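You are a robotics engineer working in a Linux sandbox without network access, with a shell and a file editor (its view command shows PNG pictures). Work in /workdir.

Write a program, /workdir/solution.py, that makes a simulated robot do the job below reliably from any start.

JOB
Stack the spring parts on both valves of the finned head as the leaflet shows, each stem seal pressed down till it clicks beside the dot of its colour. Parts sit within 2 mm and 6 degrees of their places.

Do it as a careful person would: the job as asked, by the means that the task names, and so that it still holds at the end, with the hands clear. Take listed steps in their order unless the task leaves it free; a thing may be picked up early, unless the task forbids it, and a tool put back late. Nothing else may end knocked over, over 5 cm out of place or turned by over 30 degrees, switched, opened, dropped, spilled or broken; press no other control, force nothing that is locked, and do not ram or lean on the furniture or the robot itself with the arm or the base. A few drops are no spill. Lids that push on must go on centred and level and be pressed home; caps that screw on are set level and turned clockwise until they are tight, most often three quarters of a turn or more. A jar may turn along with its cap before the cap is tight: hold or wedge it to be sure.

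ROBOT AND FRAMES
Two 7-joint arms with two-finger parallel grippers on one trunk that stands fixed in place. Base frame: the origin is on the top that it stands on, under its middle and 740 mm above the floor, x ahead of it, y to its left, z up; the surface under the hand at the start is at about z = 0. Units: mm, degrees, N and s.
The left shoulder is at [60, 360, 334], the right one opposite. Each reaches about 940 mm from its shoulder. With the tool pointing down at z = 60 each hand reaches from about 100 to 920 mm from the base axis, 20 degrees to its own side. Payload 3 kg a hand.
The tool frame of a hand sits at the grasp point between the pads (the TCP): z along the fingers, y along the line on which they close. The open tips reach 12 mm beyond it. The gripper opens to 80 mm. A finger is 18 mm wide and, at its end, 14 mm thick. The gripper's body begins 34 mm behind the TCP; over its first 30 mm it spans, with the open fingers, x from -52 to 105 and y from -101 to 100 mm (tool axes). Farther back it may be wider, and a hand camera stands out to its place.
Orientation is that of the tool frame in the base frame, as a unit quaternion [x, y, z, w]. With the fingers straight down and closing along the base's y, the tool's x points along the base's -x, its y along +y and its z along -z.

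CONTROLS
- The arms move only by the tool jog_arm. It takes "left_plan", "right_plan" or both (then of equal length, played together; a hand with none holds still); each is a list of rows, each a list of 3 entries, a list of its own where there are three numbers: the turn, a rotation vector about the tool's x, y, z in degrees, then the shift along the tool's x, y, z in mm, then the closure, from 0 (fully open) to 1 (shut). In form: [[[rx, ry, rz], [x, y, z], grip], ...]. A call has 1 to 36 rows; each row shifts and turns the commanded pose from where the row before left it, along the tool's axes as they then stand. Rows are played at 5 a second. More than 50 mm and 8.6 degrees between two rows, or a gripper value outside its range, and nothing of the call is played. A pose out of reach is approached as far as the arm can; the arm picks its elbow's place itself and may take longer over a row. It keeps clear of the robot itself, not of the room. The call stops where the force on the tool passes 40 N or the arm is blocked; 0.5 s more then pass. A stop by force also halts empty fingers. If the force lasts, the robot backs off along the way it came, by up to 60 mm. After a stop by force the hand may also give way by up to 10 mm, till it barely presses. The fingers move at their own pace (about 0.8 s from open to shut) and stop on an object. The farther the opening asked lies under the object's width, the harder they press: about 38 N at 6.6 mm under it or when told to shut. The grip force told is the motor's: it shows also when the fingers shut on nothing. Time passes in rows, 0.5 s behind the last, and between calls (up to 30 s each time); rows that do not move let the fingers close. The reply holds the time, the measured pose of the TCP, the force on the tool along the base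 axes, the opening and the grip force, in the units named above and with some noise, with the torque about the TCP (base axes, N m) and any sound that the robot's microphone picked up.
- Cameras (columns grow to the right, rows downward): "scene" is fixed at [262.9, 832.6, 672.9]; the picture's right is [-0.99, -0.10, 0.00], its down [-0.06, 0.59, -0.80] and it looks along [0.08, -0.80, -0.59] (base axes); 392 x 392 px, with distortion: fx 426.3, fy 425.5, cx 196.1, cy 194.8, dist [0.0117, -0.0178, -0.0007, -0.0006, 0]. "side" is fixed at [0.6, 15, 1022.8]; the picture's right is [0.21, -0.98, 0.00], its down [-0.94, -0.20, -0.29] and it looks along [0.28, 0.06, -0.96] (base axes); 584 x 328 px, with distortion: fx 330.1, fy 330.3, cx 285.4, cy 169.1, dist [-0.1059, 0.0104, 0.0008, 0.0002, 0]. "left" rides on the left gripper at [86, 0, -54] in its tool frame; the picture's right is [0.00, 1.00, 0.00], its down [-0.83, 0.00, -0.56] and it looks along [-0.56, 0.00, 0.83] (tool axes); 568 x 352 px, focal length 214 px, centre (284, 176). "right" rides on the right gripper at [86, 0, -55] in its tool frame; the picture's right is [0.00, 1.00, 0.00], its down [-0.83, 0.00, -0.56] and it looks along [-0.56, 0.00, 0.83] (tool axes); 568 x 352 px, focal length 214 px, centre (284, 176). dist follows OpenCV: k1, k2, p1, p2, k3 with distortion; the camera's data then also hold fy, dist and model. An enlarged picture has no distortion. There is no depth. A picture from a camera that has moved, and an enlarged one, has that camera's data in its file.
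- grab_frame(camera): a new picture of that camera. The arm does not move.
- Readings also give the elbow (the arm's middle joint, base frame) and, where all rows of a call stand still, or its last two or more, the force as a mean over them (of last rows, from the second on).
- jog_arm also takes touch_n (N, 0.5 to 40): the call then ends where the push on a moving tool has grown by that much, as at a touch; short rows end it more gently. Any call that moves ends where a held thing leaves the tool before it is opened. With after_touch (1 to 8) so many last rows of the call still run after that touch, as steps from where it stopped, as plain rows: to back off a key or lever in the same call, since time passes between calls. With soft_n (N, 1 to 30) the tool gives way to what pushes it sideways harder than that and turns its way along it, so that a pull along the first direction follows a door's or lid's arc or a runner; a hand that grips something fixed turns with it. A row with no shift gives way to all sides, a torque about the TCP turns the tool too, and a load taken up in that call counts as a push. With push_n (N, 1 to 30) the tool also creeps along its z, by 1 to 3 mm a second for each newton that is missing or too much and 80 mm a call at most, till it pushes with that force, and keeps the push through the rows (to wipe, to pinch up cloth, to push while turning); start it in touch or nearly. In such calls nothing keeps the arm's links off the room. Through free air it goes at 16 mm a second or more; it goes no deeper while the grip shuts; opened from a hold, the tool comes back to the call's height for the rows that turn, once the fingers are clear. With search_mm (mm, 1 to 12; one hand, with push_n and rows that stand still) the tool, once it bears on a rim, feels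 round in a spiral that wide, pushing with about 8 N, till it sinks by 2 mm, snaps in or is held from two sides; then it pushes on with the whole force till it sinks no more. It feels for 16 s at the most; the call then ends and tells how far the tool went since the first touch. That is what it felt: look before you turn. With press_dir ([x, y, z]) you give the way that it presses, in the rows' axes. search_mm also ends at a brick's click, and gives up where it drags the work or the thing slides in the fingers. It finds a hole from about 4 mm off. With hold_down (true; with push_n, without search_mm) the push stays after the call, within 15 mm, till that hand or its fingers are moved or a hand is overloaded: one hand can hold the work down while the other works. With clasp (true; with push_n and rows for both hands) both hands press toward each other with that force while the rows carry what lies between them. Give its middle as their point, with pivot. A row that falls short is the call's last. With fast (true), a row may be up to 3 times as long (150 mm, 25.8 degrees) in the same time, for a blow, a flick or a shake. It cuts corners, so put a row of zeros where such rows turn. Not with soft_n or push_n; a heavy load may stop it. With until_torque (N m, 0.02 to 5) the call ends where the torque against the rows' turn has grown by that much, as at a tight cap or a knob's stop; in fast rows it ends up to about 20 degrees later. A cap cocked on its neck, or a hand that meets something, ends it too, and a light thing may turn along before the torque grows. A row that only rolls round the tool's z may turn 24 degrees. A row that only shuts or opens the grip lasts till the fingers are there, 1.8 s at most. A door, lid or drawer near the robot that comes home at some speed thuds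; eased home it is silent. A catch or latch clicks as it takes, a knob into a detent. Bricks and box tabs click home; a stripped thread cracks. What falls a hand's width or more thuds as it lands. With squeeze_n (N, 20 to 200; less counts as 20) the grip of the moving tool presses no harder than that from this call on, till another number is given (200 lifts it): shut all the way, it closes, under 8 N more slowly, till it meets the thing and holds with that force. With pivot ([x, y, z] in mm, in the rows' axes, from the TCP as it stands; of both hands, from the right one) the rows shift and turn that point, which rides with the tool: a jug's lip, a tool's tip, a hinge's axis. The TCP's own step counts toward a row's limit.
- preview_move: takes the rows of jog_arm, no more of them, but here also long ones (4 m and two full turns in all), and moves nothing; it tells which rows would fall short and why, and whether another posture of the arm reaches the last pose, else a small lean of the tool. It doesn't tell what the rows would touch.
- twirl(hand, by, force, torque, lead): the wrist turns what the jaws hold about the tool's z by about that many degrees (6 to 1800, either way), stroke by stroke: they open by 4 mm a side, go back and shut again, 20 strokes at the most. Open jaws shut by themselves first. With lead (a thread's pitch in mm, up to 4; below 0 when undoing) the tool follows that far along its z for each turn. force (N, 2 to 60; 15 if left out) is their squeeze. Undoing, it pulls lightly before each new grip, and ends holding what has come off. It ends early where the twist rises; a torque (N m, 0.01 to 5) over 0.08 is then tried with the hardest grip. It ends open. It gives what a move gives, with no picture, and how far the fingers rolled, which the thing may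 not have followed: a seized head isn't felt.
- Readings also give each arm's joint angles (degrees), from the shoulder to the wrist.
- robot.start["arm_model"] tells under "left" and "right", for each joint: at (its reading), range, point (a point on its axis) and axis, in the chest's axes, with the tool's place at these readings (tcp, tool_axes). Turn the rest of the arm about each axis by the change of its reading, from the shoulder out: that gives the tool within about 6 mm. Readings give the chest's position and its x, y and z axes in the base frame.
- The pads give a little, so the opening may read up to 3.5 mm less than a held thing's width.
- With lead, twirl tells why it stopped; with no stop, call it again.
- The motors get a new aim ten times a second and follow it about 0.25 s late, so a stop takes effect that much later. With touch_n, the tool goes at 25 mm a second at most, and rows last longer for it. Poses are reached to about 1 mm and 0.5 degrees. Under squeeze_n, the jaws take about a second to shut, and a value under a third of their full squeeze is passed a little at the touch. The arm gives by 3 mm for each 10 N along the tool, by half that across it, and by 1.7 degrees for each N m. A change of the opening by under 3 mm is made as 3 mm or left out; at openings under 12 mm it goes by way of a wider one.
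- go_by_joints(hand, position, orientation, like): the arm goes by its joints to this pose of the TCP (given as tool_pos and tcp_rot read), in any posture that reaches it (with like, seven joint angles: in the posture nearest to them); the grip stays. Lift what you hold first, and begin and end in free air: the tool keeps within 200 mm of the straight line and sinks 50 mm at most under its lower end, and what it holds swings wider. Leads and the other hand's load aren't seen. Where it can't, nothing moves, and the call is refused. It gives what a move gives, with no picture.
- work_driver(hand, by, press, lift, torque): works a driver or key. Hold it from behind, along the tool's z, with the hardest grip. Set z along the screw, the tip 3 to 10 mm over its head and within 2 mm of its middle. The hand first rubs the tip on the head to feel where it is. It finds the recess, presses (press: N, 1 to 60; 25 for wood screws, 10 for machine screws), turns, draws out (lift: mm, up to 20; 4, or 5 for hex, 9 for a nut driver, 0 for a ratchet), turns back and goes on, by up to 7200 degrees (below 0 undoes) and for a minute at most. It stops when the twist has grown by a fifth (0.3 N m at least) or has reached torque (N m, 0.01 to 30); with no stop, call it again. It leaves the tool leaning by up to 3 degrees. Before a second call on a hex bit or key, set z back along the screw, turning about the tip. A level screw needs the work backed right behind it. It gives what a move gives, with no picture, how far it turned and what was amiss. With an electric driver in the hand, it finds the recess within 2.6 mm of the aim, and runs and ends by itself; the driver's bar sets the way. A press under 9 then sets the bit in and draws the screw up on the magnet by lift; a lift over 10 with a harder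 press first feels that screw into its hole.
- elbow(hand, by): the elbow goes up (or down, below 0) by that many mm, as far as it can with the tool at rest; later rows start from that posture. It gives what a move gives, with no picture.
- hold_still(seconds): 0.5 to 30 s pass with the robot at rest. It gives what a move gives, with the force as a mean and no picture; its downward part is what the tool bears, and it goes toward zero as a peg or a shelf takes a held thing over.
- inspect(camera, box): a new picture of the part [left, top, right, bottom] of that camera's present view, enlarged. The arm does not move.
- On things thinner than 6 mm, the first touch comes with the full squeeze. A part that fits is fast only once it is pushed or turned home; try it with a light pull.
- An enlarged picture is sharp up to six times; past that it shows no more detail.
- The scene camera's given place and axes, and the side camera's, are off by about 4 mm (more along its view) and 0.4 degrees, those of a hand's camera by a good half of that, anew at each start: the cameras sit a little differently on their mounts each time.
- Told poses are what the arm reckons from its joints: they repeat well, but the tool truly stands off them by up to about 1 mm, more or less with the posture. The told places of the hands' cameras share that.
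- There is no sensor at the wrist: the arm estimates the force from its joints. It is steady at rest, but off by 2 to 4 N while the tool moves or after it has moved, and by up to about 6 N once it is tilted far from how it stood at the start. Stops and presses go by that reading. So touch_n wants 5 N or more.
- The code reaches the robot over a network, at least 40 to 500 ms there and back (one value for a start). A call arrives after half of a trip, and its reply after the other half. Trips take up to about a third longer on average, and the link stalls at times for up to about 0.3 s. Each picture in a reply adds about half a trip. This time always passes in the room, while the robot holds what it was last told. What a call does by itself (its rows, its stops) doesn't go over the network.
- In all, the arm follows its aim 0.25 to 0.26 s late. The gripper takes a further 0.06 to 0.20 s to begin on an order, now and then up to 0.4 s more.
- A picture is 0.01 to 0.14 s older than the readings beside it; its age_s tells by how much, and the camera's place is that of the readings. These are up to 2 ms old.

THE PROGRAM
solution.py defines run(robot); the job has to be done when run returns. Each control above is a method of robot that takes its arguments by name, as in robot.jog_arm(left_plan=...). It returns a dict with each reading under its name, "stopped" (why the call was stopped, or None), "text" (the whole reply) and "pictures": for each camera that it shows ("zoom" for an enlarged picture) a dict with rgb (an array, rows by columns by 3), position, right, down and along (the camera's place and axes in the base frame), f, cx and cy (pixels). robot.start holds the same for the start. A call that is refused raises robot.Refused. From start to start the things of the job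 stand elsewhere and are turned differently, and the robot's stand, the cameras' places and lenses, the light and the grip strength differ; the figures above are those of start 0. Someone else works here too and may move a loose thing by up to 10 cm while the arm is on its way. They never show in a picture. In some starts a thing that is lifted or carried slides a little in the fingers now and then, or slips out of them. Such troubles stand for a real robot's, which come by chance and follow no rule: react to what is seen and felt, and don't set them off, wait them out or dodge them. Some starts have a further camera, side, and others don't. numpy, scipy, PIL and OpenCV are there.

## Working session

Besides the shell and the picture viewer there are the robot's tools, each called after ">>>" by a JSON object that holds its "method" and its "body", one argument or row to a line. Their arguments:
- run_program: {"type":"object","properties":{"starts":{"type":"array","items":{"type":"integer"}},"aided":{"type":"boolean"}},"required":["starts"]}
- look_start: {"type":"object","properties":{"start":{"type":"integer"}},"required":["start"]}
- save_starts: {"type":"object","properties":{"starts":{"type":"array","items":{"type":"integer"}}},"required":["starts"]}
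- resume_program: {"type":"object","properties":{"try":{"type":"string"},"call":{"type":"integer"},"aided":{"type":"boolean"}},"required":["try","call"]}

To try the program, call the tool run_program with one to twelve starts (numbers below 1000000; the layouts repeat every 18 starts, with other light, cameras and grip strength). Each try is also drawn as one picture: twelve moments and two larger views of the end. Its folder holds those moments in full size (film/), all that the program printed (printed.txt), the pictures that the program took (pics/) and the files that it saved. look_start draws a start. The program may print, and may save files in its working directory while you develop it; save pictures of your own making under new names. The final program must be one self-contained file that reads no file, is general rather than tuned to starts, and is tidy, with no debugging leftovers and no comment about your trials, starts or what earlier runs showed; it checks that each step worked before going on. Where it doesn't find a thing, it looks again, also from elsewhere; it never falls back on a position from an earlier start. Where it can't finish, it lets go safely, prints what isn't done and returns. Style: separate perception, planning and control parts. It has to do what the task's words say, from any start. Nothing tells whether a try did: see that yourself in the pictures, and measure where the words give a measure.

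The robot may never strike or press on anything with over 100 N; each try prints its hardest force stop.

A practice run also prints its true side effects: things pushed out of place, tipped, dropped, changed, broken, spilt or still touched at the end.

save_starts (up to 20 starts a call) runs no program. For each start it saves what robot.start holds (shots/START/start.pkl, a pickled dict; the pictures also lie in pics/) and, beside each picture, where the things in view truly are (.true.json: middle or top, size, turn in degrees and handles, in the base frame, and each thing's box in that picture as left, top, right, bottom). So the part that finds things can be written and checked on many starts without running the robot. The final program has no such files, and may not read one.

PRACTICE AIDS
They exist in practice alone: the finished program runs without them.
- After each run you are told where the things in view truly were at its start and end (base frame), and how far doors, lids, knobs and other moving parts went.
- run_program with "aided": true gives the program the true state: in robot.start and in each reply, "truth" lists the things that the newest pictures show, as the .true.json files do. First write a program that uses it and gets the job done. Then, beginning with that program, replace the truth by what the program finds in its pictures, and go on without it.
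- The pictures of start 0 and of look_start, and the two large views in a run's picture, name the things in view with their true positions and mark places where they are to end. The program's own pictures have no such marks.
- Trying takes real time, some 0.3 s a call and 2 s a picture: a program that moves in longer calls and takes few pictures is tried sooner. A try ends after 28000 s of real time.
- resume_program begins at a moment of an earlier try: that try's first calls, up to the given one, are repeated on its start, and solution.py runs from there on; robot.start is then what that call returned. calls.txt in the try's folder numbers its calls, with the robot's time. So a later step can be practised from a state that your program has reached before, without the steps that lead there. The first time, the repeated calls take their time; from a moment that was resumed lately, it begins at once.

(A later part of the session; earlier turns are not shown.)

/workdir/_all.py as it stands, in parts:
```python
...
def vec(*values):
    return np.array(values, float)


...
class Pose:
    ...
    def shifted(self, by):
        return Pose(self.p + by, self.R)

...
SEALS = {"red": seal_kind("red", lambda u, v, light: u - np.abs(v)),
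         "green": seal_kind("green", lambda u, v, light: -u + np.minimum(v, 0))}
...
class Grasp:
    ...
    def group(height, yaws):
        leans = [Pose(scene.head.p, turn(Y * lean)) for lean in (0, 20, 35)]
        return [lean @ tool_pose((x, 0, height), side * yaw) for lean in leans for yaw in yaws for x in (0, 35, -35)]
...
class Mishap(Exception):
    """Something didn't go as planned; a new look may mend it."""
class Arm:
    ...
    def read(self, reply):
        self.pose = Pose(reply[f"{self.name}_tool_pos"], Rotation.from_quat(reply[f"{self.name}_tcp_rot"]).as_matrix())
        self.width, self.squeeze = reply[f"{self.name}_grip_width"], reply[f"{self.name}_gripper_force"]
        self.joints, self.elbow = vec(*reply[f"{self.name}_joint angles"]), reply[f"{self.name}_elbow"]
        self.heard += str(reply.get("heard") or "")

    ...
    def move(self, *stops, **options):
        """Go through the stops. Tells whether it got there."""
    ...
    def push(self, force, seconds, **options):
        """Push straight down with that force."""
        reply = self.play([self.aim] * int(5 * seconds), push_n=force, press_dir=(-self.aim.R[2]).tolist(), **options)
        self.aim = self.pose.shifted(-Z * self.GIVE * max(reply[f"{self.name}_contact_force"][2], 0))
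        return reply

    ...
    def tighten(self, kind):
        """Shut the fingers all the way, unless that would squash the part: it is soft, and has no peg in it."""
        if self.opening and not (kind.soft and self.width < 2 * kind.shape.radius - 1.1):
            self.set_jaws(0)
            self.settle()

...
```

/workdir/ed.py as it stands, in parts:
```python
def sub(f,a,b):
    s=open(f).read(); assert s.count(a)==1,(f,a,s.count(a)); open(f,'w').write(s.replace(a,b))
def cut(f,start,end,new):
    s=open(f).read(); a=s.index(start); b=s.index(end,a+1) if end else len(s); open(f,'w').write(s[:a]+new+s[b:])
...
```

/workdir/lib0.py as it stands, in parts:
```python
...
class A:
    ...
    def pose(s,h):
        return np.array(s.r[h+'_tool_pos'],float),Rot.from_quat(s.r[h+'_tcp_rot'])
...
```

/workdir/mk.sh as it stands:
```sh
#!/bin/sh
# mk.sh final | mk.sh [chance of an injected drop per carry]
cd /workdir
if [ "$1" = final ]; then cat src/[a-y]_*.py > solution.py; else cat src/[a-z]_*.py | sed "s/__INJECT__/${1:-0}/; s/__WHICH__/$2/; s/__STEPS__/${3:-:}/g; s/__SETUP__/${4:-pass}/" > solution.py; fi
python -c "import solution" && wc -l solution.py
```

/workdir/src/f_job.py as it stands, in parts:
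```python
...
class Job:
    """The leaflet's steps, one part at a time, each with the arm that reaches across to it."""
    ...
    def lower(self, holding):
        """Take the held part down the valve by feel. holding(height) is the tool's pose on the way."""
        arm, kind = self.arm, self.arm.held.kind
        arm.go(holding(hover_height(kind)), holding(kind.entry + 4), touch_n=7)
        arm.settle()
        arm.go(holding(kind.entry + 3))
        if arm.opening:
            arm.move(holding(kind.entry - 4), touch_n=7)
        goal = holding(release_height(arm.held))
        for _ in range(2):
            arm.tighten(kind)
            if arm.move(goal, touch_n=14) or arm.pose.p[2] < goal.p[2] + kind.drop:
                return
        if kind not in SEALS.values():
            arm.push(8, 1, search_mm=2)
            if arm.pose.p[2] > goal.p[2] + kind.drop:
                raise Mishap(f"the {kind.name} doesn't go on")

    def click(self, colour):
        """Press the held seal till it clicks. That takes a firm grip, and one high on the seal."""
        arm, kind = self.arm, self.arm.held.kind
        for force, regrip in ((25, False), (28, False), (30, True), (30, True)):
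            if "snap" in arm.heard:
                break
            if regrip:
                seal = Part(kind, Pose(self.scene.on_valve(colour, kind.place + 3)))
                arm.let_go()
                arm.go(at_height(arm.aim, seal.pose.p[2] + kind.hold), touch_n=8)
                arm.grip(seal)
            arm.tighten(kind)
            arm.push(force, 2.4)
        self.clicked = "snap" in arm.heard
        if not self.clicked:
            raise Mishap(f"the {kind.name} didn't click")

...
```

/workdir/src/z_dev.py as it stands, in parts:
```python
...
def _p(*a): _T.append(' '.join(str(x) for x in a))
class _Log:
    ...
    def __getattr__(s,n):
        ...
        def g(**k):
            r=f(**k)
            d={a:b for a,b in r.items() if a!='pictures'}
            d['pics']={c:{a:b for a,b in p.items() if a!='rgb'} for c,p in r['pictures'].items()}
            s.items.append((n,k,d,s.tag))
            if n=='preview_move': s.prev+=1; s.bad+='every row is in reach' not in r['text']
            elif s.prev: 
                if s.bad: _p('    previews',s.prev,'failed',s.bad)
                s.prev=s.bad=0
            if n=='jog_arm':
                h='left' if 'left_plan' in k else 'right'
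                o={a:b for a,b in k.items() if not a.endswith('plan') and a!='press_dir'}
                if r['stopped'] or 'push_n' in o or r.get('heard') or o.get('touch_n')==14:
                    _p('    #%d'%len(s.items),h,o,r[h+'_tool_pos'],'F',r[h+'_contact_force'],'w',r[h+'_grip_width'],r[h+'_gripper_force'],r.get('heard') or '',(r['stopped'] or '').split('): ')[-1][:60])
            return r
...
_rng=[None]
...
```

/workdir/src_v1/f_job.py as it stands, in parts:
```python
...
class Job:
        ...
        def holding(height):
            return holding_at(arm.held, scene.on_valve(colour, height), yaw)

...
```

```bash
cd /workdir && cat > t_high.py <<'EOF'
import glob,re
n=0;hi=0
for f in sorted(glob.glob('runs/0[3-5]*/trace.txt')):
    L=open(f).read().split('\n'); seal=False; blk=[]
    for l in L+['STEP end']:
        if l.startswith('STEP'):
            if seal:
                n+=1
                zs=[(x,float(re.search(r'\[[^\]]*, ([-\d.]+)\] F',x).group(1))) for x in blk if "touch_n': 14" in x or 'push_n' in x]
                if any("touch_n': 14" in x and z>90 for x,z in zs):
                    hi+=1; print(f)
                    for x,z in zs: print('     ',re.sub(r'the force on the tool','',x.strip())[:150])
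            seal='seal' in l; blk=[]
        else: blk.append(l)
print(n,hi)
EOF
python t_high.py | tail -90
```

```text
      #193 right {'touch_n': 14} [199.2, -91.6, 111.5] F [-1.9, -0.9, -2.1] w 14.2 27.0   changed by as much as was asked; the c
      #194 right {'touch_n': 14} [199.2, -91.6, 83.5] F [-1.8, 0.7, -0.9] w 14.2 27.3   changed by as much as was asked; the c
      #195 right {'push_n': 25} [199.4, -92.2, 78.3] F [-3.0, -4.5, 2.5] w 14.2 27.1 snap  passed its limit at 52 N (the readings
runs/046_start0/trace.txt
      #225 right {'touch_n': 14} [221.2, 17.5, 113.4] F [-2.3, -0.5, -0.4] w 13.9 37.8   changed by as much as was asked; the c
      #226 right {'touch_n': 14} [221.0, 17.4, 81.7] F [-1.6, 0.0, 4.0] w 13.9 38.9
      #227 right {'push_n': 25} [221.1, 17.3, 80.4] F [-4.9, -4.1, 24.6] w 13.9 37.8 snap
runs/046_start11/trace.txt
      #366 right {'touch_n': 14} [351.3, -9.7, 114.8] F [-1.7, -0.6, -0.1] w 13.8 44.0   changed by as much as was asked; the c
      #367 right {'touch_n': 14} [351.2, -9.8, 114.7] F [-2.5, -1.3, 0.3] w 13.8 43.8   changed by as much as was asked; the c
      #368 right {'push_n': 25} [351.4, -10.0, 81.6] F [-7.4, -8.8, 24.7] w 13.8 44.1
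      #369 right {'push_n': 28} [351.0, -10.2, 80.7] F [-7.5, -9.1, 24.8] w 13.8 44.1 snap
runs/046_start11/trace.txt
      #397 right {'touch_n': 14} [300.9, -39.7, 112.4] F [0.0, 0.4, -1.1] w 14.0 38.7   changed by as much as was asked; the c
      #398 right {'touch_n': 14} [300.8, -40.0, 78.8] F [-0.6, 0.2, -3.1] w 14.0 39.0 snap  changed by as much as was asked; the c
runs/046_start2/trace.txt
      #456 right {'touch_n': 14} [338.2, 13.3, 112.5] F [0.6, 0.2, 1.2] w 14.2 31.7   changed by as much as was asked; the c
      #457 right {'touch_n': 14} [338.3, 13.1, 112.3] F [1.0, 0.4, 1.5] w 14.2 31.7   changed by as much as was asked; the c
      #458 right {'push_n': 25} [338.0, 12.6, 79.5] F [-5.3, -5.2, 22.3] w 14.2 32.4
      #459 right {'push_n': 28} [337.9, 12.3, 78.5] F [-5.7, -7.6, 28.8] w 14.2 32.0 snap
runs/046_start5/trace.txt
      #259 right {'touch_n': 14} [318.8, -25.9, 110.8] F [-0.5, 1.4, -1.8] w 14.2 36.9   changed by as much as was asked; the c
      #260 right {'touch_n': 14} [318.6, -25.9, 84.8] F [-1.9, 1.4, 0.8] w 14.2 37.1   changed by as much as was asked; the c
      #261 right {'push_n': 25} [318.5, -26.0, 78.3] F [-4.4, -7.3, 23.2] w 14.2 37.2 snap
runs/046_start9/trace.txt
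      #515 right {'touch_n': 14} [143.2, -105.4, 111.9] F [0.2, 1.6, 1.1] w 14.3 32.4   changed by as much as was asked; the c
      #516 right {'touch_n': 14} [143.2, -105.6, 80.4] F [-0.7, 0.1, 1.9] w 14.3 32.4   changed by as much as was asked; the c
      #517 right {'push_n': 25} [143.0, -106.2, 78.4] F [-1.6, 0.7, -1.2] w 13.9 31.3 snap  passed its limit at 40 N (the readings
runs/050_start16/trace.txt
      #191 right {'touch_n': 14} [352.8, 22.2, 114.0] F [0.0, 0.7, 1.6] w 14.4 26.4   changed by as much as was asked; the c
      #192 right {'touch_n': 14} [352.7, 22.2, 114.0] F [-1.0, 0.6, 0.7] w 14.4 26.8   changed by as much as was asked; the c
      #193 right {'push_n': 25} [352.2, 21.7, 80.9] F [-2.9, -3.5, 11.7] w 14.4 26.4
      #194 right {'push_n': 28} [352.2, 21.9, 78.6] F [-7.5, -9.8, 30.3] w 14.4 25.9 snap
runs/050_start16/trace.txt
      #221 right {'touch_n': 14} [410.0, 31.2, 111.0] F [-1.3, -0.8, -2.2] w 14.4 26.0   changed by as much as was asked; the c
      #222 right {'touch_n': 14} [410.1, 31.2, 79.8] F [-2.7, 0.6, 3.0] w 14.4 26.2
      #223 right {'push_n': 25} [410.1, 31.4, 78.4] F [-10.5, -8.2, 26.5] w 14.4 26.0 snap
runs/050_start5/trace.txt
      #263 right {'touch_n': 14} [302.4, 29.7, 113.1] F [-0.4, 1.1, -1.9] w 13.9 37.4   changed by as much as was asked; the c
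      #264 right {'touch_n': 14} [302.1, 29.6, 80.8] F [1.2, 1.8, 1.7] w 13.9 37.5
      #265 right {'push_n': 25} [302.3, 29.6, 79.4] F [-3.1, -6.5, 24.4] w 13.9 37.0 snap
runs/050_start7/trace.txt
      #364 left {'touch_n': 14} [309.8, -102.4, 111.4] F [0.2, 0.3, 1.7] w 14.6 8.4   changed by as much as was asked; the c
      #367 left {'touch_n': 14} [309.7, -101.7, 106.0] F [-1.0, 3.2, 0.2] w 14.3 35.3   changed by as much as was asked; the c
      #368 left {'push_n': 25} [310.7, -102.1, 77.1] F [-0.7, 3.4, 10.8] w 14.3 35.5
      #369 left {'push_n': 28} [310.7, -102.2, 75.0] F [-4.4, 10.4, 28.2] w 14.0 35.2
      #377 left {'push_n': 30} [310.5, -101.8, 75.4] F [-4.5, 10.0, 28.5] w 14.0 35.9 snap
runs/054_start138/trace.txt
      #162 right {'touch_n': 14} [279.0, -105.5, 112.6] F [1.2, 0.4, -0.7] w 14.0 32.1   changed by as much as was asked; the c
      #163 right {'touch_n': 14} [279.0, -105.6, 112.4] F [-1.0, -0.6, 2.1] w 14.0 32.4   changed by as much as was asked; the c
      #164 right {'push_n': 25} [278.8, -106.1, 78.7] F [-5.4, -5.3, 20.2] w 14.0 32.7 snap
runs/054_start138/trace.txt
      #191 right {'touch_n': 14} [222.0, -93.9, 111.6] F [0.6, -0.1, -1.9] w 14.0 32.5   changed by as much as was asked; the c
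      #192 right {'touch_n': 14} [222.1, -93.8, 79.8] F [-1.9, 0.4, 1.7] w 14.0 32.6   changed by as much as was asked; the c
      #193 right {'push_n': 25} [221.8, -94.0, 78.7] F [-2.8, -0.2, 2.3] w 14.0 33.0 snap  passed its limit at 40 N (the readings
runs/054_start139/trace.txt
      #347 left {'touch_n': 14} [184.5, 9.4, 109.5] F [-1.7, 2.1, -1.6] w 13.9 28.7   changed by as much as was asked; the c
      #348 left {'touch_n': 14} [184.7, 9.7, 105.2] F [-4.5, 1.1, -1.7] w 13.9 29.0   changed by as much as was asked; the c
      #349 left {'push_n': 25} [185.7, 9.7, 79.9] F [-6.0, 10.6, 19.3] w 14.2 28.9 snap
runs/054_start140/trace.txt
      #445 left {'touch_n': 14} [177.5, 33.1, 114.1] F [-2.4, -0.5, -1.0] w 13.9 32.6   changed by as much as was asked; the c
      #446 left {'touch_n': 14} [177.8, 32.9, 114.2] F [-1.6, -0.1, 0.6] w 13.9 32.1   changed by as much as was asked; the c
      #447 left {'push_n': 25} [176.6, 33.0, 104.4] F [-5.1, 2.9, 13.4] w 13.9 32.0
      #448 left {'push_n': 28} [177.7, 32.9, 78.4] F [-6.6, 10.1, 31.4] w 13.9 32.0 snap
runs/054_start143/trace.txt
      #230 right {'touch_n': 14} [288.1, -123.0, 112.9] F [0.1, 0.2, 0.7] w 14.2 33.3   changed by as much as was asked; the c
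      #231 right {'touch_n': 14} [288.0, -123.1, 112.8] F [0.8, -0.1, 1.4] w 14.2 33.1   changed by as much as was asked; the c
      #232 right {'push_n': 25} [287.7, -123.7, 78.8] F [-5.3, -6.6, 25.8] w 14.2 32.6 snap
runs/057_start200/trace.txt
      #204 right {'touch_n': 14} [338.7, 14.0, 110.1] F [-2.6, -0.6, -1.5] w 13.9 33.0   changed by as much as was asked; the c
      #205 right {'touch_n': 14} [338.9, 14.1, 109.2] F [-0.6, -1.5, -1.1] w 13.9 32.9   changed by as much as was asked; the c
      #206 right {'push_n': 25} [339.9, 13.6, 80.8] F [-8.6, -7.0, 23.7] w 14.0 33.1
      #207 right {'push_n': 28} [339.8, 13.3, 78.4] F [-3.3, 0.1, 1.3] w 14.0 33.1 snap  passed its limit at 40 N (the readings
runs/057_start201/trace.txt
      #164 right {'touch_n': 14} [348.3, -105.6, 112.5] F [-2.1, -0.8, 1.1] w 14.0 24.4   changed by as much as was asked; the c
      #165 right {'touch_n': 14} [348.0, -105.4, 80.3] F [-0.5, -4.3, 8.5] w 14.0 24.8
      #166 right {'push_n': 25} [348.1, -105.2, 78.1] F [-9.2, -8.2, 25.5] w 14.0 24.3 snap
runs/057_start207/trace.txt
      #252 right {'touch_n': 14} [198.9, -90.9, 112.5] F [-1.3, 1.6, 1.0] w 14.2 30.9   changed by as much as was asked; the c
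      #253 right {'touch_n': 14} [199.0, -90.9, 112.2] F [-1.5, 1.8, 1.6] w 14.2 30.9   changed by as much as was asked; the c
      #254 right {'push_n': 25} [199.1, -90.9, 78.1] F [-0.1, -2.2, 4.9] w 14.2 31.4 snap  passed its limit at 75 N (the readings
runs/057_start209/trace.txt
      #198 right {'touch_n': 14} [297.8, -41.2, 112.8] F [0.5, -0.1, -0.6] w 14.0 33.5   changed by as much as was asked; the c
      #199 right {'touch_n': 14} [298.0, -41.6, 80.7] F [-0.3, 1.0, 3.3] w 14.0 33.8
      #200 right {'push_n': 25} [297.8, -41.5, 79.1] F [-5.2, -5.8, 25.1] w 14.0 34.0 snap
runs/057_start211/trace.txt
      #164 right {'touch_n': 14} [184.7, -47.5, 112.3] F [-1.0, -2.3, -2.5] w 14.4 32.7   changed by as much as was asked; the c
      #165 right {'touch_n': 14} [184.7, -47.7, 84.3] F [-1.6, -1.1, -0.9] w 14.4 33.4   changed by as much as was asked; the c
      #166 right {'push_n': 25} [185.1, -47.7, 78.5] F [-5.4, -9.1, 27.6] w 14.4 32.9 snap
229 78
```

```bash
cd /workdir && grep -h -B2 "passed its limit" runs/0[3-5]*/trace.txt | grep -v "^--" | sed 's/the force on the tool//' | cut -c1-150 | grep -B1 "limit at \(4[5-9]\|[5-9][0-9]\|1[0-9][0-9]\) " | tail -50; grep -h -o "passed its limit at [0-9]* N" runs/0[3-5]*/trace.txt | sort | uniq -c
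```

```text
    #211 right {'push_n': 25} [199.5, -91.2, 87.8] F [-4.1, -0.6, 7.8] w 14.3 32.3  
    #212 right {'push_n': 28} [200.3, -91.8, 78.3] F [-1.8, -1.4, 4.5] w 13.9 32.0 snap  passed its limit at 48 N (the readings
--
    previews 54 failed 53
    #582 right {} [291.8, -117.8, 179.2] F [1.0, -1.0, 0.0] w 37.4 0.0   passed its limit at 49 N (the readings
--
    previews 71 failed 70
    #696 right {} [289.4, -115.7, 167.6] F [0.0, -0.4, 0.9] w 37.4 0.1   passed its limit at 47 N (the readings
--
    previews 1 failed 1
    #983 right {} [294.6, -80.6, 189.3] F [0.5, -1.4, -1.5] w 37.4 0.0   passed its limit at 46 N (the readings
--
!! MISHAP #1103 the right hand was stopped on its way
    #1104 right {} [269.9, -73.2, 136.4] F [0.1, -0.5, -0.8] w 37.4 0.0   passed its limit at 56 N (the readings
--
    #189 right {'touch_n': 14} [186.8, 10.0, 111.8] F [0.7, 0.4, 1.7] w 14.3 35.4   changed by as much as was asked; the c
    #190 right {'push_n': 25} [186.5, 10.4, 111.5] F [1.7, -1.4, 1.2] w 14.5 35.0   passed its limit at 45 N (the readings
--
    #258 right {'touch_n': 14} [289.1, -124.3, 81.2] F [-0.7, -0.5, -1.5] w 14.0 32.6   changed by as much as was asked; the c
    #259 right {'push_n': 25} [289.4, -124.4, 77.8] F [1.4, 1.1, -8.2] w 14.3 32.2 snap  passed its limit at 48 N (the readings
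--
    #194 right {'touch_n': 14} [199.2, -91.6, 83.5] F [-1.8, 0.7, -0.9] w 14.2 27.3   changed by as much as was asked; the c
    #195 right {'push_n': 25} [199.4, -92.2, 78.3] F [-3.0, -4.5, 2.5] w 14.2 27.1 snap  passed its limit at 52 N (the readings
--
    #253 right {'touch_n': 14} [199.0, -90.9, 112.2] F [-1.5, 1.8, 1.6] w 14.2 30.9   changed by as much as was asked; the c
    #254 right {'push_n': 25} [199.1, -90.9, 78.1] F [-0.1, -2.2, 4.9] w 14.2 31.4 snap  passed its limit at 75 N (the readings
     29 passed its limit at 40 N
      1 passed its limit at 41 N
      1 passed its limit at 42 N
      1 passed its limit at 44 N
      1 passed its limit at 45 N
      1 passed its limit at 46 N
      1 passed its limit at 47 N
      2 passed its limit at 48 N
      1 passed its limit at 49 N
      1 passed its limit at 52 N
      1 passed its limit at 56 N
      1 passed its limit at 75 N
```

```bash
cd /workdir && cat src/d_plan.py
```

```text
# ======================================================================================
# Planning
# ======================================================================================

DOWN = np.diag([-1.0, 1.0, -1.0])               # fingers down, camera toward the robot
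YAWS = np.arange(-30, 211, 15)                  # of the right hand; the left one's are mirrored
PALM, WRIST = 34.0, 207.0                       # how far behind the TCP they are
ASIDE = (0, 6, -6, 12, -12, 8, -8, 17, -17)     # how far off the pads' middle a part may be held
SHOULDER = vec(60, 360, 0)                      # the left arm's foot
MOST_PITCH = 28                                 # of a hand that sets a part down


def slab(half_x, half_y, corner, levels):
    """Points in a slab with round corners."""
    points = grid(spread(-half_x, half_x, 10), spread(-half_y, half_y, 10), levels)
    inner = vec(half_x, half_y, np.inf) - corner
    beyond = points - np.clip(points, -inner, inner)
    return points - unit(beyond) * np.maximum(np.linalg.norm(beyond, axis=1, keepdims=True) - corner, 0)


MAST_POINTS = np.concatenate([grid(spread(0, 82, 12), spread(-24, 24, 12), spread(0, 102, 15))]
                             + [circle(42 if z < 70 else 24, z * Z, 16)[0] for z in spread(0, 600, 15)])
FENCE_POINTS = np.concatenate([grid([680], spread(-580, 580, 20), spread(0, 500, 20)),      # the table's edges
                               grid(spread(0, 680, 20), [-580, 580], spread(0, 500, 20))])
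HEAD_POINTS = np.concatenate([slab(75, 60, 22, [-50, -39, -27, -15]), slab(81, 16, 0, [-42, -30, -18]),
                              slab(*DECK_HALF, 14, [-8, 0])]
                             + [circle(3.5, valve + z * Z, 6)[0] for valve in VALVES.values()
                                for z in spread(0, STEM_TOP, 8)])
LEAFLET_POINTS = np.array([t * LEAFLET_TOP + y * Y for t in spread(0, 1, 0.04)
                           for y in spread(-LEAFLET_WIDTH / 2 - 8, LEAFLET_WIDTH / 2 + 8, 12)])


@dataclass(eq=False)
class Part:
    """A part of some kind, at a pose in the frame of the base, the head or a hand."""
    kind: Kind
    pose: Pose

    @property
    def points(self):
        return self.pose @ self.kind.shape.hull

    def carried(self, frame):
        return Part(self.kind, frame @ self.pose)


class Scene:
    """What is known of the things on the table. Stacked parts are kept in the head's frame."""

    def __init__(self):
        self.leaflet = self.head = None
        self.trays = {}                         # the pose of each
        self.loose, self.stacked = [], []
        self.handled = {}                       # for each kind that was reached for, where such a part was last
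        self.tried = []                         # the tool's poses in the grasps of this step

    def of_kind(self, kind):
        """The loose parts of this kind, the nearest to the head first."""
        return sorted((part for part in self.loose if part.kind is kind),
                      key=lambda part: norm(part.pose.p - self.head.p))

    def parts(self, but=None):
        return [part for part in self.loose if part is not but] + [part.carried(self.head) for part in self.stacked]

    def screens(self, but=None):
        """The (shape, pose) of all that may hide something from a camera."""
        screens = [(part.kind.shape, part.pose) for part in self.parts(but)]
        return screens + [(HEAD, self.head)] if self.head else screens

    def obstacles(self, but=None):
        """Points on all things but the trays."""
        things = [(self.head, HEAD_POINTS), (self.leaflet, LEAFLET_POINTS)]
        return np.concatenate([MAST_POINTS, FENCE_POINTS] + [pose @ points for pose, points in things if pose]
                              + [part.points for part in self.parts(but)])

    def tray_points(self):
        return np.concatenate([np.zeros((0, 3))] + [pose @ tray.points() for tray, pose in self.trays.items()])

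    def ground(self, points):
        """The height of the table, the tray's floor or the head's deck under each point."""
        height = np.zeros(len(points))
        floors = [(pose, tray.HALF, tray.FLOOR) for tray, pose in self.trays.items()]
        for pose, half, level in floors + [(self.head, DECK_HALF, DECK_Z)]:
            height[np.all(np.abs((pose.inv() @ points)[:, :2]) < half, 1)] = level
        return height

    def room_for(self, kind, point):
        """Whether a part's middle can be there: clear of the table, the head, what is on its valves and the leaflet."""
        gaps = [point[2] + 3, HEAD_BODY.distance(self.head.inv() @ point)]
        for off in (point - self.on_valve(colour, kind.place) for colour in VALVES):
            if off[2] < -kind.slack:
                gaps.append(norm(off[:2]) - 7)
        q = self.leaflet.inv() @ point
        if abs(q[1]) < LEAFLET_WIDTH / 2:
            gaps.append(norm(np.cross(q * (1, 0, 1), unit(LEAFLET_TOP))))
        return min(gaps) > 0.5 * min(kind.shape.radius, kind.shape.height / 2)

    def on_valve(self, colour, height):
        return self.head @ (VALVES[colour] + height * Z)

    def twin(self, part):
        """The known part that is in this part's place, or None."""
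        known = self.loose + [other.carried(self.head) for other in self.stacked if other.kind is part.kind]
        for other in known:
            shape = other.kind.shape
            if norm(other.pose.p - part.pose.p) < shape.radius * (0.6 if shape.is_flat else 1.2):
                return other
        return None

    def is_home(self, part, colour):
        off = part.pose.p - self.on_valve(colour, part.kind.place)
        return norm(off[:2]) < 1.8 and -2 < off[2] / part.kind.slack < 1 and part.pose.lean < 5.5


def tool_pose(point, yaw, pitch=0.0):
    """With a positive pitch, the camera's side of the hand is the higher one."""
    return Pose(point, turn(Z * yaw) @ DOWN @ turn(Y * pitch))


def at_height(pose, z):
    return pose.shifted(Z * (z - pose.p[2]))


def wrist_of(tool):
    return tool.p - WRIST * tool.axis


def tilt_of(tool):
    """The rotation vector that takes the fingers from straight down to where they point."""
    return rotvec(swing(-Z, tool.axis))


def yaw_of(tool, side):
    """The tool's yaw, in the range that this side's wrist turns through."""
    closing = turn(-tilt_of(tool)) @ tool.R[:, 1]
    return wrapped(bearing(closing) - 90 - 90 * side) + 90 * side


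def hand_shape(opening, held=None):
    boxes = HAND_BODY + finger_boxes(opening)
    if held:
        boxes.append(tuple(zip(held.points.min(0), held.points.max(0))))
    return Boxes(boxes)


def hang(shape, tool):
    """How far the shape reaches down under the TCP."""
    return -float((shape.corners @ tool.R[2]).min())


def clearance(shape, tools, obstacles, enough=25.0):
    """The least gap between the obstacles and the shape at any of these poses."""
    low, high = shape.corners.min(0) - enough, shape.corners.max(0) + enough
    least = enough
    for tool in tools:
        points = tool.inv() @ obstacles
        least = shape.distance(points[np.all((points > low) & (points < high), 1)]).min(initial=least)
    return least


def path(start, stops, side, step, turn_step=8.0):
    """Poses in small steps through the stops, turning the way that the wrist allows."""
    poses = []
    for a, b in zip([start] + stops, stops):
        yaws = vec(yaw_of(a, side), yaw_of(b, side))
        tilts = np.array([tilt_of(a), tilt_of(b)])
        angle = abs(yaws[1] - yaws[0]) + norm(tilts[1] - tilts[0])
        count = int(np.ceil(max(norm(b.p - a.p) / step, angle / turn_step) - 1e-6))
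        for t in np.arange(1, count + 1) / max(count, 1):
            mix = vec(1 - t, t)
            poses.append(tool_pose(mix @ (a.p, b.p), mix @ yaws).turned(mix @ tilts))
    return poses


def ways(start, goal, side, shape, obstacles):
    """Clear ways from start to goal, the simplest first: up, across over all loose things, and down.

    Beside the other arm's shoulder there is no room to rise or to turn, so some ways rise and sink
    on a slant, and some turn the hand over the middle of the table.
    """
    margin = min(8.0, clearance(shape, [start], obstacles) - 2.0, max(clearance(shape, [goal], obstacles) - 2.0, 0.0))
    over = DECK_Z + STEM_TOP + 10 + max(hang(shape, start), hang(shape, goal))
    aheads = [(0, 80) if pose.p[2] < over - 15 else (0,) for pose in (start, goal)]
    for middle, leave, arrive in product((None, over + 60, 340), *aheads):
        up, down = (at_height(pose.shifted(X * ahead), max(pose.p[2], over))
                    for pose, ahead in ((start, leave), (goal, arrive)))
        turning = [Pose((280, 0, middle), pose.R) for pose in (start, goal) if middle]
        stops = [up, *turning, down, goal]
        if clearance(shape, path(start, stops, side, 15, 6), obstacles, 12) >= margin:
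            yield stops


def is_cramped(point, side):
    """Whether this side's arm would have to fold up to bring its wrist over the point."""
    return norm((point - SHOULDER * (1, -side, 1))[:2]) < 262


def arm_cost(side, source, valve):
    """How ill this side's arm suits taking a part from there to that valve. It works best across the table."""
    return -side * source[1] + 1000 * is_cramped(valve, side)


def place_costs(scene, side):
    """For each yaw, how far the camera is from the side of the head that has the dots."""
    best = bearing(scene.head.R[:, 1])
    return {side * yaw: abs(wrapped(side * yaw - best)) for yaw in YAWS}


def slant(held):
    """How far the held part is turned from upright in a hand that points down."""
    return 180 - held.pose.lean


def bite(held):
    """The length of the part's wall that lies between the pads."""
    wall = held.pose @ np.outer(np.arange(*held.kind.shape.wall, 0.25), Z)
    deepest = TIP - 0.5 - 3 * held.pose.axis[0] ** 2
    return 0.25 * np.sum((np.abs(wall[:, 0]) < PAD - 0.5) & (wall[:, 2] < deepest) & (wall[:, 2] > -7))


def finger_reach(held):
    """How far up the held part, from its middle, the fingers reach."""
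    axis = held.pose.axis
    return PAD * abs(axis[0]) + TIP * max(axis[2], 0) - held.pose.p @ axis


def is_askew(held):
    """Whether the pads meet the part anywhere but on its wall. Such a hold only serves to move it aside."""
    return abs(held.pose.axis[1]) > 0.1


def half_width(held):
    return held.points[:, 1].max() if is_askew(held) else held.kind.shape.radius


def has_bite(held):
    return held.pose.p[2] < 9 if is_askew(held) else bite(held) >= held.kind.bite


def is_stackable(held):
    return slant(held) < 17 and not is_askew(held)


def is_passable(held):
    """Whether the other hand can take the part from this one the right way up."""
    lying = abs(slant(held) - 90) < 13 and held.pose.axis[0] < 0 and not held.kind.shape.is_flat
    return (lying or slant(held) > 160) and finger_reach(held) < held.kind.share + 0.6 and not is_askew(held)


def resting_slant(held):
    """How the held part can be left on the table: upright (0), else lying (90) or upside down (180)."""
    shape = held.kind.shape
    if slant(held) < MOST_PITCH + 0.75 * bearing((shape.height / 2, shape.radius)):
        return 0
    return 90 if slant(held) < 135 and not shape.is_flat else 180


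def detour(held):
    """The cost of what has to be done before a part that is held like this can be stacked."""
    if is_askew(held):
        return 2800
    if is_stackable(held):
        return 20 * slant(held)
    if is_passable(held):
        return 1100 + 20 * min(abs(slant(held) - 90), 180 - slant(held))
    return 2200 if resting_slant(held) else 700 + 10 * slant(held)


@dataclass
class Grasp:
    """A pose of the open hand about a part."""
    tool: Pose
    opening: float
    held: Part                                  # in the tool's frame

    @property
    def lead_in(self):
        """The stops from where the camera has a last look at the part."""
        near = self.tool.shifted(-15 * self.tool.axis)
        return [near.shifted(Z * 30), near, self.tool]


def grip_attitudes(pose, side):
    """Orientations of the tool; where a small roll will do, with the pads on opposite sides of the part's wall."""
    for yaw in side * YAWS:
        level = tool_pose(pose.p, yaw).R
        askew = level[:, 1] @ pose.axis
        if abs(askew) < 0.14 + 0.2 * pose.axis[2] ** 2:
            level = swing(level[:, 1], unit(level[:, 1] - askew * pose.axis)) @ level
        for pitch in (0, 8, -8, 16, -16, 24, -24, 32, 44):
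            yield level @ turn(Y * pitch)


def holds(kind, attitude):
    """The ways to hold a part that is turned like this in the hand, each with a cost."""
    if kind.shape.reversible and attitude[2, 2] + 0.25 * np.sign(attitude[0, 2]) > 0:
        attitude = attitude * (1, -1, -1)
    centred = Part(kind, Pose(R=attitude))
    if is_askew(centred):
        for x, z in product(ASIDE[:5], (0, 7)):
            yield detour(centred) + 40 * abs(x) + 20 * z, centred.carried(Pose((x, 0, z)))
        return
    for back in (0, 2, -2, 4, -4, 7):
        held = centred.carried(Pose(Z * (kind.hold * abs(attitude[2, 2]) + back)))
        shifts = [(40 * abs(x), X * x) for x in ASIDE]
        if slant(held) > 75:                    # leave room on it for the other hand
            shifts.insert(0, (1, held.pose.axis * (finger_reach(held) - kind.share)))
        for cost, shift in shifts:
            shifted = held.carried(Pose(shift))
            if has_bite(shifted):
                yield detour(shifted) + 60 * abs(back) + cost, shifted


def grasp_of(scene, part, R, held, travel):
    """The grasp with the tool turned like R and the part held like that, or as deep as the ground allows."""
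    opening = 2 * (half_width(held) + travel)
    corners = Pose(part.pose.p - R @ held.pose.p, R) @ hand_shape(opening).corners
    held = held.carried(Pose(Z * max((scene.ground(corners) + 0.4 - corners[:, 2]).max() / -R[2, 2], 0)))
    return Grasp(Pose(part.pose.p - R @ held.pose.p, R), opening, held)


def crowding(grasp, groups):
    """A cost for how near the hand comes to each group of obstacles; infinite if it would touch one."""
    far, near, last = grasp.lead_in
    least_half = 0 if is_askew(grasp.held) else grasp.held.kind.shape.radius + 1.5
    shutting, hand = Boxes(finger_boxes(grasp.opening, grasp.opening / 2 - least_half)), hand_shape(grasp.opening)
    gaps = np.full(len(groups), 12.0)
    way_in = (last, near, near.shifted(Z * 15), far)
    for shape, tool, grace in [(shutting, last, 1)] + [(hand, tool, 0) for tool in way_in]:
        gaps = np.minimum(gaps, [clearance(shape, [tool], points, 12) + grace for points in groups])
        if gaps.min() < 0.3:
            return np.inf
    return np.sum(300 / (gaps + 0.5))


def grasps(scene, part, side):
    """Grasps of the part where it lies, the best first. Those that have failed cost more."""
    groups = [points[np.linalg.norm((points - part.pose.p)[:, :2], axis=1) < 130 + points[:, 2]]
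              for points in (scene.obstacles(but=part), scene.tray_points())]
    costs = place_costs(scene, side)
    options = []
    for number, R in enumerate(grip_attitudes(part.pose, side)):
        tool = Pose(part.pose.p, R)
        failures = sum(norm(old.p - tool.p) < 25 and abs(old.R[:, 1] @ R[:, 1]) > 0.95 for old in scene.tried)
        effort = abs(yaw_of(tool, side) - min(costs, key=costs.get)) + 5 * norm(tilt_of(tool)) + 400 * failures
        options += [(effort + cost + tight, number, R, held, travel)
                    for cost, held in holds(part.kind, R.T @ part.pose.R)
                    for travel, tight in ((6, 0), (3, 120), (2, 300))]
    best = {}
    for cost, number, R, held, travel in sorted(options, key=lambda option: option[0]):
        least = best[number][0] if number in best else np.inf
        if cost + 50 < least:
            grasp = grasp_of(scene, part, R, held, travel)
            cost += crowding(grasp, groups) + 300 / (bite(grasp.held) + 0.5) if has_bite(grasp.held) else np.inf
            if cost < least:
                best[number] = cost, grasp
    return [grasp for _, grasp in sorted(best.values(), key=lambda option: option[0])]


def holding_like(held, point, attitude, axis):
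    """The tool pose near that attitude that has the held part's middle at the point, and along the axis."""
    R = swing(attitude @ held.pose.axis, axis) @ attitude
    return Pose(point - R @ held.pose.p, R)


def holding_at(held, point, yaw):
    return holding_like(held, point, tool_pose(point, yaw).R, Z)


def hover_height(kind):
    return STEM_TOP + 12 + kind.shape.height / 2


def release_height(held):
    """How deep over the deck the hand can take the part: the palm has to stay over the stem."""
    return max(held.kind.release, STEM_TOP + 2 - PALM - held.pose.p[2])


def place_yaws(scene, held, colour, side):
    """Yaws at which the hand can take the held part down the valve, the best first."""
    shape = hand_shape(2 * held.kind.shape.radius + 6)
    obstacles = scene.obstacles()
    beside = np.linalg.norm((obstacles - scene.on_valve(colour, 0))[:, :2], axis=1) > 17
    heights = spread(release_height(held), hover_height(held.kind), 15)
    options = []
    for yaw, cost in place_costs(scene, side).items():
        tools = [holding_at(held, scene.on_valve(colour, height), yaw) for height in heights]
        raised = obstacles[beside & (obstacles[:, 2] > DECK_Z + 1)]
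        gap = clearance(shape, tools, raised, 8)
        if gap > 1.5:
            options.append((cost + 12 * (8 - gap), yaw))
    return [yaw for _, yaw in sorted(options)]


def resting_places(scene, held, side):
    """Tool poses that have the held part on a free patch of the table, the best first."""
    obstacles = np.concatenate([scene.obstacles(), scene.tray_points()])
    spots = grid(spread(200, 440, 20), spread(-400, 400, 20), [0])
    spots = spots[(np.linalg.norm(np.abs(spots) - SHOULDER, axis=1) > 260) & (spots[:, 1] * side > -150)]
    needed = np.where(obstacles[:, 2] < 22, 45, 115)
    room = np.array([(np.linalg.norm((obstacles - spot)[:, :2], axis=1) - needed).min() for spot in spots])
    costs = np.linalg.norm(spots - (320, 100 * side, 0), axis=1) - 12 * np.minimum(room, 15)
    pitch = np.sign(held.pose.axis[0]) * np.clip(slant(held) - resting_slant(held), -MOST_PITCH, MOST_PITCH)
    shape = hand_shape(2 * half_width(held) + 8)
    points = np.concatenate([shape.corners, held.points])
    for spot, yaw in product(spots[np.argsort(costs)[:40:4]], (0, 180 * side)):
        tool = tool_pose(spot, yaw, pitch)
        tool = tool.shifted(-Z * (tool @ points)[:, 2].min())
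        if clearance(shape, [tool.shifted(Z * rise) for rise in (0, 25, 50)], obstacles) > 6:
            yield tool


def meetings(held, side):
    """Poses of this hand and of the other one at which the other can take the held part upright."""
    lying = slant(held) < 135
    lean, back, yaws = (45, 25, {1: 90, -1: 90}) if lying else (90, 0, {1: -25, -1: 65})
    for point in (vec(380, 0, 280), vec(340, 0, 280), vec(380, 0, 380)):
        give, take = (tool_pose(point, s * yaws[s]).turned(X * s * lean).turned(Y * back) for s in (side, -side))
        yield holding_like(held, point, give.R, -take.axis), take.shifted(-take.axis * held.kind.take)


def parking_pose(side):
    return tool_pose((480, -400 * side, 500), 0)


def across_pose(side):
    """So far across the table that the upper arm leans forward, wherever the elbow is."""
    return tool_pose((300, 260 * side, 230), 0)


def survey_poses():
    """Where the hand looks over the table from: nearly all of it, then up to the mast, then its parts from nearer."""
    return ([tool_pose((290, 0, 360), 0, pitch) for pitch in (14, 34)]
            + [tool_pose((x, y, 320), 0, 14) for x, y in ((300, 170), (300, -170), (380, 0), (250, 0))])


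def close_up_poses(scene, spot, side, camera):
    """Poses over the spot, each with the direction that the camera then has from it; first those with a clear line."""
    obstacles = scene.obstacles() - spot
    options = []
    for back, aside, yaw in product((0, 70), (0, 75, -75), (180, 135, 90, 45, 0, -30, 210)):
        pose = tool_pose((spot[0], spot[1], max(135, spot[2] + 90)), side * yaw) @ Pose((back, aside, 0))
        line = unit(pose @ camera - spot)
        ahead = obstacles[obstacles @ line > 25]
        options.append((np.any(np.linalg.norm(np.cross(ahead, line), axis=1) < 9), pose, line))
    return [option[1:] for option in sorted(options, key=lambda option: option[0])]


def calibration_poses(scene, side):
    """Groups of poses over the head, then leaning toward it. One of each group shows it from another side or height."""
    def group(height, yaws):
        leans = [Pose(scene.head.p, turn(Y * lean)) for lean in (0, 20, 35)]
        return [lean @ tool_pose((x, 0, height), side * yaw) for lean in leans for yaw in yaws for x in (0, 35, -35)]
    first, middle, last = (0, 20, 40, 60), (100, 80, 120), (175, 155, 195, 135)
    return [group(260, first), group(260, last), group(105, last), group(105, middle), group(105, first)]
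```

```bash
cd /workdir && sed -n 70,119p src/z_dev.py; cat ed.py
```

```text
_wrap(Job,'carry',None,lambda r,s,*k:_p(' carry yaw',r,'w',s.arm.width,'inhand',s.arm.held.pose.p))
_wrap(Lookout,'track_held',None,lambda r,s,a:_p('   ',_n(),'held s %.2f'%_last[0].score,(a.pose.inv()@_last[0].pose).p,'tilt',rotvec(swing(-Z,(a.pose.inv()@_last[0].pose).axis))[:2],'kept',a.held.pose.p))
_wrap(Arm,'unwind',lambda s,o:_p(' UNWIND',_n(),s.name,s.joints),lambda r,s,o:_p(' unwound',_n(),s.joints))
_wrap(Arm,'escape',lambda s,o:_p(' ESCAPE',_n(),s.name,s.joints),lambda r,s,o:_p(' escaped',_n(),s.joints))
STEPS0=STEPS; _INJECT=__INJECT__; _WHICH='__WHICH__'; _N=len(STEPS[__STEPS__]); STEPS=STEPS[STEPS.index(STEPS[__STEPS__][0]):]
_rng=[None]
_follow=Arm.follow; _carry=Job.carry; _incarry=[False]
def _carry2(s,c):
    _incarry[0]=True
    try: return _carry(s,c)
    finally: _incarry[0]=False
Job.carry=_carry2
def _follow2(arm,way):
    rng=_rng[0]
    if _incarry[0] and arm.held and any(w in arm.held.kind.name for w in _WHICH.split(',')) and rng.random()<_INJECT*0.3**_drops.get(_step[0],0):
        _drops[_step[0]]=_drops.get(_step[0],0)+1
        poses=path(arm.aim,way,arm.side,25)[:36]
        k=int(rng.integers(1,5)) if rng.random()<.6 else int(rng.integers(1,max(len(poses),2)))
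        k=min(k,len(poses)-1)
        pl=arm.plan(poses[:k+4]); rows=list(pl.values())[0]; arm.opening=2*arm.held.kind.shape.radius+12
        for r in rows[k:]: r[2]=1-arm.opening/80
        arm.read(arm.robot.jog_arm(**pl)); arm.aim=arm.pose; _p(' INJECTED DROP',_n(),k,len(poses),poses[k].p)
        arm.play([arm.aim])
    _follow(arm,way)
Arm.follow=_follow2
_drops={}; _step=[None]
_wrap(Job,'do_step',lambda s,k,c:_step.__setitem__(0,(k.name,c)))
_do_step=Job.do_step; _cnt=[0]
def _do_step2(s,k,c):
    _cnt[0]+=1
    if _cnt[0]>_N: raise Mishap('test slice done')
    _do_step(s,k,c)
Job.do_step=_do_step2
_init0=Job.__init__
def _init1(s,r):
    _init0(s,r); scene=s.scene
    def on(k,*cs): scene.stacked+=[Part(STEPS0[k][0],Pose(VALVES[c]+STEPS0[k][0].place*Z)) for c in cs]
    def lost(k,*p): scene.handled[STEPS0[k][0]]=vec(*p)
    __SETUP__
Job.__init__=_init1
_run=run
def run(robot):
    for h in ('left','right'):
        if h not in robot.start['pictures']: robot.start['pictures'][h]=robot.grab_frame(camera=h)['pictures'][h]
    _LOG[0]=L=_Log(robot); t0=_tm.time(); _rng[0]=np.random.default_rng(int(robot.start['pictures']['right']['rgb'].sum())%100000)
    try: _run(L)
    except Exception: _p(_tb.format_exc()); print('CRASH',_tb.format_exc()[-600:])
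    finally:
        _p('END real %.0f s cpu %.0f s'%(_tm.time()-t0,_tm.process_time()),_n())
        open('trace.txt','w').write('\n'.join(_T)+'\n'); _pk.dump(L.items,open('log.pkl','wb')); _pk.dump(_FITS,open('fits.pkl','wb'))
def sub(f,a,b):
    s=open(f).read(); assert s.count(a)==1,(f,a,s.count(a)); open(f,'w').write(s.replace(a,b))
def cut(f,start,end,new):
    s=open(f).read(); a=s.index(start); b=s.index(end,a+1) if end else len(s); open(f,'w').write(s[:a]+new+s[b:])
a,b,c,d,e,f,z=['/workdir/src/'+n for n in 'a_geometry.py b_models.py c_fit.py d_plan.py e_arm.py f_job.py z_dev.py'.split()]
```

```bash
cd /workdir && cp -r src src_v7 && python - <<'EOF'
from ed import *
cut(f,'''        for _ in range(2):
            arm.tighten(kind)
            if arm.move(goal, touch_n=14)''','''    def click(''','''        for force, search in ((14, False), (14, False), (14, True), (20, True)):
            arm.tighten(kind)
            if search:                          # it has caught on an edge
                arm.push(8, 1, search_mm=2)
            if arm.pose.p[2] > goal.p[2] + kind.drop or not search:
                arm.move(goal, touch_n=force)
            if arm.pose.p[2] < goal.p[2] + kind.drop:
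                return
        raise Mishap(f"the {kind.name} doesn't go on")

''')
sub(z,'''_init0=Job.__init__''','''def _offset(mm):
    lower=Job.lower
    def g(s,holding):
        a=_rng[0].uniform(0,6.283); d=vec(np.cos(a),np.sin(a),0)*mm*s.arm.held.kind.soft; _p('    OFFSET',d)
        lower(s,lambda h:holding(h).shifted(d))
    Job.lower=g
_init0=Job.__init__''')
EOF
sed -n '/def lower/,/def click/p' src/f_job.py
```

```text
    def lower(self, holding):
        """Take the held part down the valve by feel. holding(height) is the tool's pose on the way."""
        arm, kind = self.arm, self.arm.held.kind
        arm.go(holding(hover_height(kind)), holding(kind.entry + 4), touch_n=7)
        arm.settle()
        arm.go(holding(kind.entry + 3))
        if arm.opening:
            arm.move(holding(kind.entry - 4), touch_n=7)
        goal = holding(release_height(arm.held))
        for force, search in ((14, False), (14, False), (14, True), (20, True)):
            arm.tighten(kind)
            if search:                          # it has caught on an edge
                arm.push(8, 1, search_mm=2)
            if arm.pose.p[2] > goal.p[2] + kind.drop or not search:
                arm.move(goal, touch_n=force)
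            if arm.pose.p[2] < goal.p[2] + kind.drop:
                return
        raise Mishap(f"the {kind.name} doesn't go on")

    def click(self, colour):
```

```bash
cd /workdir && python - <<'EOF'
from ed import *
cut(f,'''        for force, search in ((14, False)''','''    def click(''','''        enough = goal.p[2] + kind.drop
        for _ in range(2):
            arm.tighten(kind)
            if arm.move(goal, touch_n=14) or arm.pose.p[2] < enough:
                return
        arm.push(8, 1, search_mm=2)
        if kind in SEALS.values() and arm.pose.p[2] > enough:       # its lip is tight on the stem
            arm.move(goal, touch_n=25)
        if arm.pose.p[2] > enough:
            raise Mishap(f"the {kind.name} doesn't go on")

''')
sub(z,"or o.get('touch_n')==14:","or o.get('touch_n') in (14,25):")
EOF
./mk.sh 0 "" "0:4" "_offset(0.6)"
```

```text
2087 solution.py
```

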